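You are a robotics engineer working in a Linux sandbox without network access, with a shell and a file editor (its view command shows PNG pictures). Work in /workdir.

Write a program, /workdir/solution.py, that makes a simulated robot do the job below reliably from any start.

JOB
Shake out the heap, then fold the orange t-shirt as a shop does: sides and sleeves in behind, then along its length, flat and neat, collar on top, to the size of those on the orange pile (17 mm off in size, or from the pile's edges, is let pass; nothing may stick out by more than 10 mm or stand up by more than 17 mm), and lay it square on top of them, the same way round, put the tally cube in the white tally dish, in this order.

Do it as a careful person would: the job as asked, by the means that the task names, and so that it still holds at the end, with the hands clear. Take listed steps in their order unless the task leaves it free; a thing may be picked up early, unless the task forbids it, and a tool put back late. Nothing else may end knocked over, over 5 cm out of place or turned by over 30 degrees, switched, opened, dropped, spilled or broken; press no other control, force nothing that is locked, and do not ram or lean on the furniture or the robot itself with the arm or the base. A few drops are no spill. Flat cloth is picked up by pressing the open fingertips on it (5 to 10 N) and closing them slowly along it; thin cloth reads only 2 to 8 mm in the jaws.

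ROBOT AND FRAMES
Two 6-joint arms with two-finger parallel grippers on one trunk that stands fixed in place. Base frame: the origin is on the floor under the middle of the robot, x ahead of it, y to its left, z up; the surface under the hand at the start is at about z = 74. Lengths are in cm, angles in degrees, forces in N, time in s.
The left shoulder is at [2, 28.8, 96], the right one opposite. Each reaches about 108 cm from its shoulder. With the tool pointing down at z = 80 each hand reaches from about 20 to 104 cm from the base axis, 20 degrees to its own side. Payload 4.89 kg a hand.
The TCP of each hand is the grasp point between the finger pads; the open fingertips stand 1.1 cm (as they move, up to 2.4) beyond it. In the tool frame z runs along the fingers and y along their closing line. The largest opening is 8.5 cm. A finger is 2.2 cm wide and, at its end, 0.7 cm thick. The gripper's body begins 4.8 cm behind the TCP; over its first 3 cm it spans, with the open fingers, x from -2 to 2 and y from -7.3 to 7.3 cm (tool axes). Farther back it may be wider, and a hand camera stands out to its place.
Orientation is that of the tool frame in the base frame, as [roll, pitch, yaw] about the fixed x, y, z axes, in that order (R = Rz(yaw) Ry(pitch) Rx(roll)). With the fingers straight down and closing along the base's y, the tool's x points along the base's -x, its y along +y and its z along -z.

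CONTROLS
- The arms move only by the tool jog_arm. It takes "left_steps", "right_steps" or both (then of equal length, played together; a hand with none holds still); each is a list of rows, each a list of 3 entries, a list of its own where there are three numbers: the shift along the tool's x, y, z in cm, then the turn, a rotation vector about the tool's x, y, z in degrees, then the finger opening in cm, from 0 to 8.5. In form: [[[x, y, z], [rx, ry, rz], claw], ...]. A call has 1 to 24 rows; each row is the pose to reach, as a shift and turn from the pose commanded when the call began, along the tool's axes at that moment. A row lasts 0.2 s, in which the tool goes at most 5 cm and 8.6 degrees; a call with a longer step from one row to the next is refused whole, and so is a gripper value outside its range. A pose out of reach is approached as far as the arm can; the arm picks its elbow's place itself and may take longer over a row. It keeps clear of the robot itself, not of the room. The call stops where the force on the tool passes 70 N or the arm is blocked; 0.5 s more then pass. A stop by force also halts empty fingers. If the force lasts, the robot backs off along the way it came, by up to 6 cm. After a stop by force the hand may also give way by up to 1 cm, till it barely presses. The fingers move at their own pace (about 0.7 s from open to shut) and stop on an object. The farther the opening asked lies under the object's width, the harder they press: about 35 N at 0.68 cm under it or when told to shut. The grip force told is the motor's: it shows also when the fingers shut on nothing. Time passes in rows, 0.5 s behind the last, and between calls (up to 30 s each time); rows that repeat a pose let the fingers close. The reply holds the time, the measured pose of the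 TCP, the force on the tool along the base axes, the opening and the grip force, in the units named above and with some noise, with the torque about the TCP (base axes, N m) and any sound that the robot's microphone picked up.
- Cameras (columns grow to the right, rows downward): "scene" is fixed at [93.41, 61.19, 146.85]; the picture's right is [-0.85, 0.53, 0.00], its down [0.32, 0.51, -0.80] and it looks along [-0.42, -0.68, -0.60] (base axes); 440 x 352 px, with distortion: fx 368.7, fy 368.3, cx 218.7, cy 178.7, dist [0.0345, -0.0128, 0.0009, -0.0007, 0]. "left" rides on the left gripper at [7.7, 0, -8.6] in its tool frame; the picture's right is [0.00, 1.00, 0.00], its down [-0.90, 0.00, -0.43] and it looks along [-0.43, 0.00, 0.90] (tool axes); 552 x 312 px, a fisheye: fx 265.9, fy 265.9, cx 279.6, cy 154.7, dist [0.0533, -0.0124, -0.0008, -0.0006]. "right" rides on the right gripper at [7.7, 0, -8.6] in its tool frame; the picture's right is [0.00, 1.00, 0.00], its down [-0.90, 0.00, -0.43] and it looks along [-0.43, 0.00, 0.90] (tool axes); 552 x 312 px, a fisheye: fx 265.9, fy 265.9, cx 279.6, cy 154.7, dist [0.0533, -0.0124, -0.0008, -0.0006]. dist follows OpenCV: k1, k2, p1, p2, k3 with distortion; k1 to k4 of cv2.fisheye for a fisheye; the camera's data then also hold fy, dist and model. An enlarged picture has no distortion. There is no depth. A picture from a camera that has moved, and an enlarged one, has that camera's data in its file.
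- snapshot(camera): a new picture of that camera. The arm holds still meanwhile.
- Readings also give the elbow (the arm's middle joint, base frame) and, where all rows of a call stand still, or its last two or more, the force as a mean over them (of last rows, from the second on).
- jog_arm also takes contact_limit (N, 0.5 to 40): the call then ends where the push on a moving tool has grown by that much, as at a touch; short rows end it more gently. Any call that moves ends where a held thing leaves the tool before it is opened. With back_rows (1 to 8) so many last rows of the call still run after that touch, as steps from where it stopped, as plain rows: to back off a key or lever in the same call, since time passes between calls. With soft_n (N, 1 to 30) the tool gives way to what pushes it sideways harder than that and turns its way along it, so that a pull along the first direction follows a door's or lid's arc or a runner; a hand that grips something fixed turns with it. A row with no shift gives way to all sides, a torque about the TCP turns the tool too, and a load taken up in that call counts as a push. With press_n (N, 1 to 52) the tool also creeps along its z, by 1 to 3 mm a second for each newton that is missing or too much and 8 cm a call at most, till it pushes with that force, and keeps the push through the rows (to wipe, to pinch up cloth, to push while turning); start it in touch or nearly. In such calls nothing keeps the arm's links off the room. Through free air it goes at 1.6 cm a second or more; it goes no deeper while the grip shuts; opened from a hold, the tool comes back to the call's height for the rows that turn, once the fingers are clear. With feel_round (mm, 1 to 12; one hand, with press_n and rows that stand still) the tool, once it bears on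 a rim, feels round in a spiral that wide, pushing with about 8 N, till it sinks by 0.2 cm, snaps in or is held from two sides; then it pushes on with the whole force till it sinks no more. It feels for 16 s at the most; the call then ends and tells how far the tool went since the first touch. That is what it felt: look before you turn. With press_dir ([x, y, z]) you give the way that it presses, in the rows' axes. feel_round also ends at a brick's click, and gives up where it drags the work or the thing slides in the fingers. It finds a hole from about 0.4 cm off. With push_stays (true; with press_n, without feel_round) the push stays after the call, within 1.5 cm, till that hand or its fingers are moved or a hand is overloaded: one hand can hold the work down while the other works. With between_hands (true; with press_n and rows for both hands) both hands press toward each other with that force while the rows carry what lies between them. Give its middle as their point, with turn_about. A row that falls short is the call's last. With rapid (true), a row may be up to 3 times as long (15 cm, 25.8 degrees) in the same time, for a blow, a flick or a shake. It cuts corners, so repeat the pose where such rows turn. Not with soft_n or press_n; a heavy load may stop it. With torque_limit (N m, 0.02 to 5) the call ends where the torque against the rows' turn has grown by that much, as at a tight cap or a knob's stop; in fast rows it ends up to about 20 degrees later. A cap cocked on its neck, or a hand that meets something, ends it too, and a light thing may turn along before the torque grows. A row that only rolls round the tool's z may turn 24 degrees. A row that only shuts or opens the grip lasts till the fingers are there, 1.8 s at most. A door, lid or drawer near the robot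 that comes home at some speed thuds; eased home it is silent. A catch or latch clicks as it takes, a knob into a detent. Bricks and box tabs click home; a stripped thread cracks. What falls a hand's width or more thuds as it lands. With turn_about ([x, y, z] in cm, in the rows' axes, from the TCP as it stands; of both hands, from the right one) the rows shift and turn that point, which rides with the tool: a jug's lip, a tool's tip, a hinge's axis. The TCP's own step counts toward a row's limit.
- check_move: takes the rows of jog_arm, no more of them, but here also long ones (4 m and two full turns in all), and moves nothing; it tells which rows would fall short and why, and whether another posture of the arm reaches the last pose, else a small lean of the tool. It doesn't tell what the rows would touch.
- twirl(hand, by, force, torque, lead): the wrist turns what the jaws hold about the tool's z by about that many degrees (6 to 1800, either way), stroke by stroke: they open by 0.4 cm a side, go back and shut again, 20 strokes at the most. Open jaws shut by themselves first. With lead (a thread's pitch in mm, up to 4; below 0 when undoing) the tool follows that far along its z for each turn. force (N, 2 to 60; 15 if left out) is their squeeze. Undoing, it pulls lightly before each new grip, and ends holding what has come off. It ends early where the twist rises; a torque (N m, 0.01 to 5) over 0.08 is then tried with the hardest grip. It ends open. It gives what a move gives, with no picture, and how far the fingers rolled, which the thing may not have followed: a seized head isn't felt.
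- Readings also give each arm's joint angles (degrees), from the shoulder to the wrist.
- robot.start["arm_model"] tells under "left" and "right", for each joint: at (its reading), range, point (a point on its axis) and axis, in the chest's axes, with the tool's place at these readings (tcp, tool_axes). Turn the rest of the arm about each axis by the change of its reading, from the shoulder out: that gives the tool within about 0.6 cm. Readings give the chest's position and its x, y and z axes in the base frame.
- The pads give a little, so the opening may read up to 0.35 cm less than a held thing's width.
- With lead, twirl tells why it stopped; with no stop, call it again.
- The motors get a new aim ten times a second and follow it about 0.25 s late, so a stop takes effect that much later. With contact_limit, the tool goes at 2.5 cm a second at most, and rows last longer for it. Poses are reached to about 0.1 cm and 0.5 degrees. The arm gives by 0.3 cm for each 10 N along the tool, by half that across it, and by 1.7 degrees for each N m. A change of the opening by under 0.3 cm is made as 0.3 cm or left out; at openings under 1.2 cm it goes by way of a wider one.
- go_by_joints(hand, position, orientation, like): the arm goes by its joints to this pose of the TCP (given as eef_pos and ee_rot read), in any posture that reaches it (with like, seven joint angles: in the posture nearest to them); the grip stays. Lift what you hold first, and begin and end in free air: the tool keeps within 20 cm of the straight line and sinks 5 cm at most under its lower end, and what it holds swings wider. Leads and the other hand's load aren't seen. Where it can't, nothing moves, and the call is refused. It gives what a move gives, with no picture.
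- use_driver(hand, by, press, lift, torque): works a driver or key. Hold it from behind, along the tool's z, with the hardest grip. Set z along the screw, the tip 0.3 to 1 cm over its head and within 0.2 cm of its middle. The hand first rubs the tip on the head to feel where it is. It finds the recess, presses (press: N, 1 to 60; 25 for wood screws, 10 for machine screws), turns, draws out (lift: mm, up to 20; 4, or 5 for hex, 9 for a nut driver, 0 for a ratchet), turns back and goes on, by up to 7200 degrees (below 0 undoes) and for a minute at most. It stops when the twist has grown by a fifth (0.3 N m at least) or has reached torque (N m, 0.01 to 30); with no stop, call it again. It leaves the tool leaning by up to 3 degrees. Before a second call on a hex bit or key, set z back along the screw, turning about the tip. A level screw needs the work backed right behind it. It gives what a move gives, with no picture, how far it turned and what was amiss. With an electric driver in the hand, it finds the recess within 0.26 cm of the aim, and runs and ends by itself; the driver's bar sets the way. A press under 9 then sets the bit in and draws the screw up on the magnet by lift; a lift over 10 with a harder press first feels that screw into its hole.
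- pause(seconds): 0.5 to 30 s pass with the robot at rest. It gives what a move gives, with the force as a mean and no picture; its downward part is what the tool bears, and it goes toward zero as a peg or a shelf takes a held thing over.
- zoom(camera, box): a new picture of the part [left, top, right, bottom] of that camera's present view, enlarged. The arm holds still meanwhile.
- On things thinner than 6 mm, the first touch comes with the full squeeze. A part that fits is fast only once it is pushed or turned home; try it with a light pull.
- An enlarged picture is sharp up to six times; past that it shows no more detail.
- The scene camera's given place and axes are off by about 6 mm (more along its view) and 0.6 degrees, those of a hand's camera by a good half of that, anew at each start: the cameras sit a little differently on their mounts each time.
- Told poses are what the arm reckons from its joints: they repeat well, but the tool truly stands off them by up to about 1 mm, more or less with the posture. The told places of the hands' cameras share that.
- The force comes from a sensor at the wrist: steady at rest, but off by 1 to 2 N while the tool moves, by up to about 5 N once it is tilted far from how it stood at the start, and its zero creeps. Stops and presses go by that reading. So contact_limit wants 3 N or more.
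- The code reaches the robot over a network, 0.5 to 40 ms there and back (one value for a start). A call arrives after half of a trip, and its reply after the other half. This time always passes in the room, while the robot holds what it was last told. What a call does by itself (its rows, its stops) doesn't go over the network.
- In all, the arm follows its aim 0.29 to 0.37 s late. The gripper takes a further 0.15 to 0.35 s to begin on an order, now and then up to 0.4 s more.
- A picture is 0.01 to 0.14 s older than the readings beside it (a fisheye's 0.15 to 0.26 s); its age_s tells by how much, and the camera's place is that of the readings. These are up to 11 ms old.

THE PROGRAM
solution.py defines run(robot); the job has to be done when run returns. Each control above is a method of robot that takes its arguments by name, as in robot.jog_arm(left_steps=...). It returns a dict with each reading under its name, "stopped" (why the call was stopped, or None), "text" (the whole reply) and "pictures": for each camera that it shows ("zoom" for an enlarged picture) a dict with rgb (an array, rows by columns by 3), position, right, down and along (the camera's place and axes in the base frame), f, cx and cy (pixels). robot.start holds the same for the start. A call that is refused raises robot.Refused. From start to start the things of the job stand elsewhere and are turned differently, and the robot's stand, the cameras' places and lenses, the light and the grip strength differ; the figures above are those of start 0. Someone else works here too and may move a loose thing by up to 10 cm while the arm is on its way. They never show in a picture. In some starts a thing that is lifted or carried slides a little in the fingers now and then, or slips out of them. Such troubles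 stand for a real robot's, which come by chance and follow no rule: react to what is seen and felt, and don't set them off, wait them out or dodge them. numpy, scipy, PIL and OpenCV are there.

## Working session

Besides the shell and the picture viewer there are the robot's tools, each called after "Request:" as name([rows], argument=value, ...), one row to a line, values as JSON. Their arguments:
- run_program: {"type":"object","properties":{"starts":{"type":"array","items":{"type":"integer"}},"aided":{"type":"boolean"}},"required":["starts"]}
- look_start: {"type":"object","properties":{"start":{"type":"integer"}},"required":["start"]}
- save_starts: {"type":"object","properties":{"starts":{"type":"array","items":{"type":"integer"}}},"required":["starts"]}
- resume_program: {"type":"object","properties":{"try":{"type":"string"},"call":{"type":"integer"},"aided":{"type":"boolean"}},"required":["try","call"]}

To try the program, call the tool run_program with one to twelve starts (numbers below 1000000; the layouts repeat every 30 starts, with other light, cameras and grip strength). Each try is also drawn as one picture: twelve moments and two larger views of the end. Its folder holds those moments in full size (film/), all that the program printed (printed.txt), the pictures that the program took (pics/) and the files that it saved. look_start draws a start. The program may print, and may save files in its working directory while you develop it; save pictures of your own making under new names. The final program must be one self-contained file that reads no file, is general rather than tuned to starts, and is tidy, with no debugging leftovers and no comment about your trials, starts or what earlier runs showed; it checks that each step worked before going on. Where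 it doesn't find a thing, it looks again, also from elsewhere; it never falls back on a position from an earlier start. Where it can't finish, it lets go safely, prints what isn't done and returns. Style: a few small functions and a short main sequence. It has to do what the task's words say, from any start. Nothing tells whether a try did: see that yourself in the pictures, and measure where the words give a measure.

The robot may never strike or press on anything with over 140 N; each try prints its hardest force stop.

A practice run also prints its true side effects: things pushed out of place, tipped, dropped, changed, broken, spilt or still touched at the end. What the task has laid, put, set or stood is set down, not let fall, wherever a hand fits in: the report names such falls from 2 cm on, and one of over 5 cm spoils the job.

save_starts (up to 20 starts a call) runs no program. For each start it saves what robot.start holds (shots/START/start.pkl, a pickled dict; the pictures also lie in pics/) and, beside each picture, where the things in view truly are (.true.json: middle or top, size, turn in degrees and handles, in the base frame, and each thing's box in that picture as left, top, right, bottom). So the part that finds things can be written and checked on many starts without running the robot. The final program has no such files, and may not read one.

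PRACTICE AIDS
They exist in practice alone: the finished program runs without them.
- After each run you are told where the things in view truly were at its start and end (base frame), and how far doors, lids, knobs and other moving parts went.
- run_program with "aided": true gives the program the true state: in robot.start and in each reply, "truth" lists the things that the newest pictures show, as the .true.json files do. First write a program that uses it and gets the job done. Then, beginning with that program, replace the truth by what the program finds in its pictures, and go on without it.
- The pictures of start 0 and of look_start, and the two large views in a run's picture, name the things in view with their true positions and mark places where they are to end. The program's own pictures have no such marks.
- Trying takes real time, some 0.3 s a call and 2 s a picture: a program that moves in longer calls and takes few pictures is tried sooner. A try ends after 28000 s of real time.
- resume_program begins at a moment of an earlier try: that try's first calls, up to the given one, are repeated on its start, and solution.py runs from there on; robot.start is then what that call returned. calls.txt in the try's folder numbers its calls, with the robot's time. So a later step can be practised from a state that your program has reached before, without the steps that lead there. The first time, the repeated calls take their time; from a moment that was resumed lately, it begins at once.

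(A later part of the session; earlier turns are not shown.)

Request:
run_program(starts=[1303,1298,1317,1291,1310,1294,1293,1295,1299,1305,1313,1319], aided=true)

```text
start 1303: the program ran to its end; ended at 410 s after 186 calls; force stops 0; side effects: none; picture: runs/035_start1303/film.png
truly, at the start (base frame, cm): orange t-shirt middle [70.1, 59.1, 77.2], its own corners (two of the hem, then the upper outer ends) [[77.9, 57.6, 74.1], [70.6, 58.6, 74.1], [67.6, 69.9, 74.1], [73.6, 50.3, 74.1]], the middle of its top edge [62.5, 63.3, 74.5], 21% lying open; tally cube middle [64.1, 88.3, 75.2], turned 99.0 degrees; white tally dish top [84.1, -9.0, 74.3], turned 17.0 degrees; folded orange t-shirt middle [71.6, 12.3, 77.1], turned -90.0 degrees; folded orange t-shirt middle [72.6, 12.6, 75.0], turned -93.0 degrees; white tally dish middle [84.1, -9.0, 75.7], turned 17.0 degrees
truly, at the end (base frame, cm): orange t-shirt middle [70.3, 11.9, 79.4], its own corners (two of the hem, then the upper outer ends) [[79.9, 17.2, 78.8], [79.3, 5.8, 79.0], [73.8, 6.2, 79.0], [69.7, 13.8, 78.7]], the middle of its top edge [81.5, 12.5, 78.3], 27% lying open; tally cube middle [84.1, -9.1, 75.9], turned 97.0 degrees; white tally dish top [84.1, -9.0, 74.3], turned 17.0 degrees; white tally dish middle [84.1, -9.0, 75.7], turned 17.0 degrees; folded orange t-shirt middle [71.5, 12.4, 77.1], turned -89.0 degrees; folded orange t-shirt middle [72.4, 12.4, 75.0], turned -91.0 degrees

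start 1298: the program ran to its end; ended at 294 s after 133 calls; force stops 0; side effects: none; picture: runs/035_start1298/film.png
truly, at the start (base frame, cm): orange t-shirt middle [67.3, 43.8, 77.2], its own corners (two of the hem, then the upper outer ends) [[75.1, 45.5, 74.1], [68.1, 43.6, 74.1], [61.0, 52.9, 74.1], [73.9, 37.1, 74.1]], the middle of its top edge [58.7, 44.8, 74.5], 21% lying open; tally cube middle [53.9, 70.8, 75.2], turned 94.0 degrees; white tally dish top [80.0, -14.7, 74.3], turned -29.0 degrees; folded orange t-shirt middle [56.6, 1.0, 77.1], turned -97.0 degrees; folded orange t-shirt middle [57.6, 0.6, 75.0], turned -99.0 degrees; white tally dish middle [80.0, -14.7, 75.7], turned -29.0 degrees
truly, at the end (base frame, cm): orange t-shirt middle [71.7, 17.6, 75.2], its own corners (two of the hem, then the upper outer ends) [[77.9, 10.0, 74.4], [67.9, 7.3, 74.3], [70.1, 30.7, 75.2], [54.1, 20.2, 74.3]], the middle of its top edge [75.6, 34.4, 74.2], 42% lying open; tally cube middle [53.9, 70.8, 75.2], turned 94.0 degrees; white tally dish top [80.0, -14.7, 74.3], turned -29.0 degrees
Starting again: the shirt is not folded to the size of the pile
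Starting again: the hem does not lie open
Not done: folding the shirt and laying it on the pile (the hem does not lie open)
Not done: pushing the pile back to its place (could not find the pile)
Not done: putting the cube in the dish

start 1317: the program ran to its end; ended at 365 s after 173 calls; force stops 0; side effects: none; picture: runs/035_start1317/film.png
truly, at the start (base frame, cm): orange t-shirt middle [69.2, 5.6, 77.2], its own corners (two of the hem, then the upper outer ends) [[76.8, 7.8, 74.1], [69.9, 5.4, 74.1], [62.3, 14.2, 74.1], [76.2, -0.7, 74.1]], the middle of its top edge [60.6, 6.0, 74.5], 21% lying open; tally cube middle [65.9, 35.4, 75.2], turned 93.0 degrees; white tally dish top [86.8, -62.2, 74.3], turned -20.0 degrees; folded orange t-shirt middle [75.3, -39.7, 77.1], turned -83.0 degrees; folded orange t-shirt middle [76.5, -38.8, 75.0], turned -86.0 degrees
truly, at the end (base frame, cm): orange t-shirt middle [73.3, -39.7, 79.4], its own corners (two of the hem, then the upper outer ends) [[81.5, -34.9, 78.5], [82.0, -42.5, 78.6], [77.3, -46.1, 79.8], [74.0, -37.7, 79.5]], the middle of its top edge [85.1, -38.8, 78.3], 28% lying open; tally cube middle [86.8, -62.6, 75.9], turned 90.0 degrees; white tally dish top [86.8, -62.2, 74.3], turned -20.0 degrees; white tally dish middle [86.8, -62.2, 75.7], turned -20.0 degrees; folded orange t-shirt middle [74.7, -39.4, 77.1], turned -85.0 degrees; folded orange t-shirt middle [75.9, -39.1, 75.0], turned -87.0 degrees

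start 1291: the program ran to its end; ended at 348 s after 160 calls; force stops 0; side effects: none; picture: runs/035_start1291/film.png
truly, at the start (base frame, cm): orange t-shirt middle [85.4, 5.0, 77.2], its own corners (two of the hem, then the upper outer ends) [[93.1, 3.0, 74.1], [86.0, 4.4, 74.1], [83.8, 15.9, 74.1], [88.3, -4.0, 74.1]], the middle of its top edge [78.2, 9.7, 74.5], 21% lying open; tally cube middle [70.9, 38.3, 75.2], turned 91.0 degrees; white tally dish top [96.4, -49.2, 74.3], turned 29.0 degrees; folded orange t-shirt middle [71.3, -33.9, 77.1], turned -107.0 degrees; folded orange t-shirt middle [72.3, -33.8, 75.0], turned -109.0 degrees
truly, at the end (base frame, cm): orange t-shirt middle [69.7, -33.8, 79.5], its own corners (two of the hem, then the upper outer ends) [[79.8, -32.8, 78.9], [74.8, -41.9, 79.0], [70.8, -41.7, 79.9], [69.7, -32.1, 79.5]], the middle of its top edge [81.0, -37.4, 78.3], 28% lying open; tally cube middle [96.6, -49.6, 75.9], turned 90.0 degrees; white tally dish top [96.4, -49.2, 74.3], turned 29.0 degrees; white tally dish middle [96.4, -49.2, 75.7], turned 29.0 degrees; folded orange t-shirt middle [70.9, -33.8, 77.1], turned -109.0 degrees; folded orange t-shirt middle [71.6, -33.9, 75.0], turned -110.0 degrees

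start 1310: the program ran to its end; ended at 355 s after 163 calls; force stops 0; side effects: none; picture: runs/035_start1310/film.png
truly, at the start (base frame, cm): orange t-shirt middle [83.5, 9.3, 77.2], its own corners (two of the hem, then the upper outer ends) [[91.3, 8.5, 74.1], [84.1, 8.8, 74.1], [80.2, 19.9, 74.1], [87.6, 0.8, 74.1]], the middle of its top edge [75.6, 12.9, 74.5], 20% lying open; tally cube middle [69.7, 37.2, 75.2], turned 76.0 degrees; white tally dish top [95.2, -49.9, 74.3], turned 12.0 degrees; folded orange t-shirt middle [71.1, -42.0, 77.1], turned -106.0 degrees
truly, at the end (base frame, cm): orange t-shirt middle [69.3, -41.8, 79.5], its own corners (two of the hem, then the upper outer ends) [[79.8, -39.7, 78.6], [75.1, -47.6, 79.2], [69.1, -50.4, 79.6], [71.9, -39.4, 79.7]], the middle of its top edge [80.8, -44.8, 78.3], 29% lying open; tally cube middle [95.7, -50.0, 75.9], turned 76.0 degrees; white tally dish top [95.2, -49.9, 74.3], turned 12.0 degrees; white tally dish middle [95.2, -49.9, 75.7], turned 12.0 degrees; folded orange t-shirt middle [70.7, -42.0, 77.1], turned -107.0 degrees; folded orange t-shirt middle [71.4, -42.3, 75.0], turned -109.0 degrees

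start 1294: the program ran to its end; ended at 308 s after 142 calls; force stops 0; side effects: none; picture: runs/035_start1294/film.png
truly, at the start (base frame, cm): orange t-shirt middle [63.0, -21.9, 77.2], its own corners (two of the hem, then the upper outer ends) [[70.7, -23.9, 74.1], [63.6, -22.4, 74.1], [61.5, -10.9, 74.1], [65.8, -30.9, 74.1]], the middle of its top edge [55.8, -17.1, 74.5], 21% lying open; tally cube middle [55.5, 13.4, 75.2], turned 95.0 degrees; white tally dish top [78.3, -78.9, 74.3], turned 1.0 degrees; folded orange t-shirt middle [61.9, -59.9, 77.1], turned -95.0 degrees; folded orange t-shirt middle [62.9, -60.1, 75.0], turned -98.0 degrees
truly, at the end (base frame, cm): orange t-shirt middle [60.3, -60.2, 79.5], its own corners (two of the hem, then the upper outer ends) [[69.1, -54.7, 78.4], [66.6, -65.8, 78.5], [64.2, -67.9, 79.5], [61.9, -56.8, 79.5]], the middle of its top edge [72.5, -61.2, 78.3], 29% lying open; tally cube middle [78.4, -79.0, 75.9], turned 90.0 degrees; white tally dish top [78.3, -78.9, 74.3], turned 1.0 degrees; white tally dish middle [78.3, -78.9, 75.7], turned 1.0 degrees; folded orange t-shirt middle [61.7, -59.7, 77.1], turned -97.0 degrees; folded orange t-shirt middle [62.5, -60.5, 75.0], turned -98.0 degrees

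start 1293: the program ran to its end; ended at 301 s after 140 calls; force stops 0; side effects: none; picture: runs/035_start1293/film.png
truly, at the start (base frame, cm): orange t-shirt middle [63.4, 9.8, 77.2], its own corners (two of the hem, then the upper outer ends) [[71.3, 10.5, 74.1], [64.1, 9.4, 74.1], [58.2, 19.5, 74.1], [69.1, 2.3, 74.1]], the middle of its top edge [55.0, 11.8, 74.5], 20% lying open; tally cube middle [62.5, 39.9, 75.2], turned 75.0 degrees; white tally dish top [87.1, -53.7, 74.3], turned 20.0 degrees; folded orange t-shirt middle [61.4, -40.3, 77.1], turned -85.0 degrees; folded orange t-shirt middle [62.6, -39.5, 75.0], turned -87.0 degrees; white tally dish middle [87.1, -53.7, 75.7], turned 20.0 degrees
truly, at the end (base frame, cm): orange t-shirt middle [60.3, -40.3, 79.5], its own corners (two of the hem, then the upper outer ends) [[68.9, -34.8, 78.8], [67.1, -42.6, 78.6], [65.8, -45.6, 79.8], [60.0, -37.9, 79.3]], the middle of its top edge [72.4, -38.9, 78.3], 29% lying open; tally cube middle [86.9, -54.0, 75.9], turned 76.0 degrees; white tally dish top [87.1, -53.7, 74.3], turned 20.0 degrees; white tally dish middle [87.1, -53.7, 75.7], turned 20.0 degrees; folded orange t-shirt middle [61.4, -40.3, 77.1], turned -85.0 degrees; folded orange t-shirt middle [62.6, -39.5, 75.0], turned -87.0 degrees

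start 1295: the program ran to its end; ended at 299 s after 138 calls; force stops 0; side effects: none; picture: runs/035_start1295/film.png
truly, at the start (base frame, cm): orange t-shirt middle [47.2, 6.9, 77.2], its own corners (two of the hem, then the upper outer ends) [[54.8, 9.0, 74.1], [47.9, 6.7, 74.1], [40.3, 15.6, 74.1], [54.1, 0.5, 74.1]], the middle of its top edge [38.6, 7.4, 74.5], 21% lying open; tally cube middle [44.9, 40.8, 75.2], turned 119.0 degrees; white tally dish top [71.8, -47.6, 74.3], turned -18.0 degrees; folded orange t-shirt middle [45.5, -32.0, 77.1], turned -79.0 degrees; folded orange t-shirt middle [46.6, -30.8, 75.0], turned -82.0 degrees
truly, at the end (base frame, cm): orange t-shirt middle [43.4, -32.3, 79.5], its own corners (two of the hem, then the upper outer ends) [[49.1, -26.0, 78.6], [50.6, -33.9, 78.6], [49.0, -36.7, 79.2], [44.3, -29.3, 79.4]], the middle of its top edge [56.1, -31.0, 78.3], 29% lying open; tally cube middle [71.4, -47.9, 75.9], turned 116.0 degrees; white tally dish top [71.8, -47.6, 74.3], turned -18.0 degrees; white tally dish middle [71.8, -47.6, 75.7], turned -18.0 degrees; folded orange t-shirt middle [45.5, -32.0, 77.1], turned -79.0 degrees

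start 1299: the program ran to its end; ended at 295 s after 137 calls; force stops 0; side effects: none; picture: runs/035_start1299/film.png
truly, at the start (base frame, cm): orange t-shirt middle [60.3, 12.9, 77.2], its own corners (two of the hem, then the upper outer ends) [[68.2, 11.9, 74.1], [60.9, 12.4, 74.1], [57.4, 23.6, 74.1], [64.2, 4.3, 74.1]], the middle of its top edge [52.6, 16.8, 74.5], 21% lying open; tally cube middle [52.4, 50.4, 75.2], turned 69.0 degrees; white tally dish top [76.1, -46.5, 74.3], turned -3.0 degrees; folded orange t-shirt middle [57.3, -25.0, 77.1], turned -105.0 degrees; folded orange t-shirt middle [58.3, -24.9, 75.0], turned -108.0 degrees
truly, at the end (base frame, cm): orange t-shirt middle [56.2, -24.8, 79.4], its own corners (two of the hem, then the upper outer ends) [[65.6, -22.3, 78.7], [62.4, -31.8, 78.6], [57.8, -31.0, 79.7], [58.1, -21.0, 79.6]], the middle of its top edge [67.5, -28.6, 78.3], 29% lying open; tally cube middle [76.0, -46.7, 75.9], turned 69.0 degrees; white tally dish top [76.1, -46.5, 74.3], turned -3.0 degrees; white tally dish middle [76.1, -46.5, 75.7], turned -3.0 degrees; folded orange t-shirt middle [57.3, -25.0, 77.1], turned -105.0 degrees; folded orange t-shirt middle [58.3, -24.9, 75.0], turned -108.0 degrees

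start 1305: the program ran to its end; ended at 339 s after 154 calls; force stops 0; side effects: none; picture: runs/035_start1305/film.png
truly, at the start (base frame, cm): orange t-shirt middle [68.3, 1.6, 77.2], its own corners (two of the hem, then the upper outer ends) [[76.0, -0.4, 74.1], [68.8, 1.0, 74.1], [66.7, 12.5, 74.1], [71.1, -7.4, 74.1]], the middle of its top edge [61.1, 6.4, 74.5], 21% lying open; tally cube middle [59.0, 29.9, 75.2], turned 55.0 degrees; white tally dish top [87.7, -68.0, 74.3], turned 1.0 degrees; folded orange t-shirt middle [68.0, -47.0, 77.1], turned -81.0 degrees; folded orange t-shirt middle [69.1, -45.8, 75.0], turned -84.0 degrees; white tally dish middle [87.7, -68.0, 75.7], turned 1.0 degrees
truly, at the end (base frame, cm): orange t-shirt middle [65.7, -47.6, 79.5], its own corners (two of the hem, then the upper outer ends) [[73.7, -42.5, 78.6], [73.8, -50.1, 79.2], [69.2, -53.6, 80.1], [66.0, -43.9, 79.4]], the middle of its top edge [77.3, -45.4, 78.3], 28% lying open; tally cube middle [88.0, -68.1, 75.9], turned 56.0 degrees; white tally dish top [87.7, -68.0, 74.3], turned 1.0 degrees; white tally dish middle [87.7, -68.0, 75.7], turned 1.0 degrees; folded orange t-shirt middle [67.5, -47.0, 77.1], turned -82.0 degrees; folded orange t-shirt middle [68.5, -46.3, 75.0], turned -84.0 degrees

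start 1313: the program ran to its end; ended at 310 s after 139 calls; force stops 0; side effects: none; picture: runs/035_start1313/film.png
truly, at the start (base frame, cm): orange t-shirt middle [72.6, 12.3, 77.2], its own corners (two of the hem, then the upper outer ends) [[80.2, 14.8, 74.1], [73.4, 12.1, 74.1], [65.4, 20.6, 74.1], [79.9, 6.3, 74.1]], the middle of its top edge [64.0, 12.4, 74.5], 20% lying open; tally cube middle [59.0, 38.4, 75.2], turned 82.0 degrees; white tally dish top [85.9, -48.4, 74.3], turned 8.0 degrees; folded orange t-shirt middle [60.7, -35.2, 77.1], turned -96.0 degrees; folded orange t-shirt middle [61.6, -35.5, 75.0], turned -99.0 degrees; white tally dish middle [85.9, -48.4, 75.7], turned 8.0 degrees
truly, at the end (base frame, cm): orange t-shirt middle [59.9, -35.8, 79.6], its own corners (two of the hem, then the upper outer ends) [[70.2, -32.2, 79.2], [65.3, -39.7, 78.6], [64.0, -43.5, 78.4], [61.5, -32.7, 79.1]], the middle of its top edge [71.6, -38.1, 78.2], 29% lying open; tally cube middle [85.9, -48.6, 75.9], turned 81.0 degrees; white tally dish top [85.9, -48.4, 74.3], turned 8.0 degrees; white tally dish middle [85.9, -48.4, 75.7], turned 8.0 degrees; folded orange t-shirt middle [60.6, -35.2, 77.1], turned -96.0 degrees; folded orange t-shirt middle [61.6, -35.5, 75.0], turned -99.0 degrees

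start 1319: the program ran to its end; ended at 301 s after 137 calls; force stops 0; side effects: none; picture: runs/035_start1319/film.png
truly, at the start (base frame, cm): orange t-shirt middle [58.8, 20.2, 77.2], its own corners (two of the hem, then the upper outer ends) [[66.2, 17.3, 74.1], [59.3, 19.6, 74.1], [58.5, 31.2, 74.1], [60.6, 10.9, 74.1]], the middle of its top edge [52.2, 25.8, 74.5], 20% lying open; tally cube middle [48.7, 52.4, 75.2], turned 76.0 degrees; white tally dish top [66.9, -44.2, 74.3], turned 18.0 degrees; folded orange t-shirt middle [51.1, -19.2, 77.1], turned -69.0 degrees; folded orange t-shirt middle [52.0, -18.3, 75.0], turned -72.0 degrees
truly, at the end (base frame, cm): orange t-shirt middle [49.9, -19.9, 79.5], its own corners (two of the hem, then the upper outer ends) [[55.7, -14.5, 78.6], [56.9, -20.0, 78.7], [53.7, -24.6, 80.0], [49.9, -17.2, 79.3]], the middle of its top edge [61.7, -15.6, 78.3], 29% lying open; tally cube middle [66.8, -44.0, 75.9], turned 76.0 degrees; white tally dish top [66.9, -44.2, 74.3], turned 18.0 degrees; white tally dish middle [66.9, -44.2, 75.7], turned 18.0 degrees; folded orange t-shirt middle [51.1, -19.2, 77.1], turned -69.0 degrees; folded orange t-shirt middle [52.0, -18.3, 75.0], turned -72.0 degrees
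```

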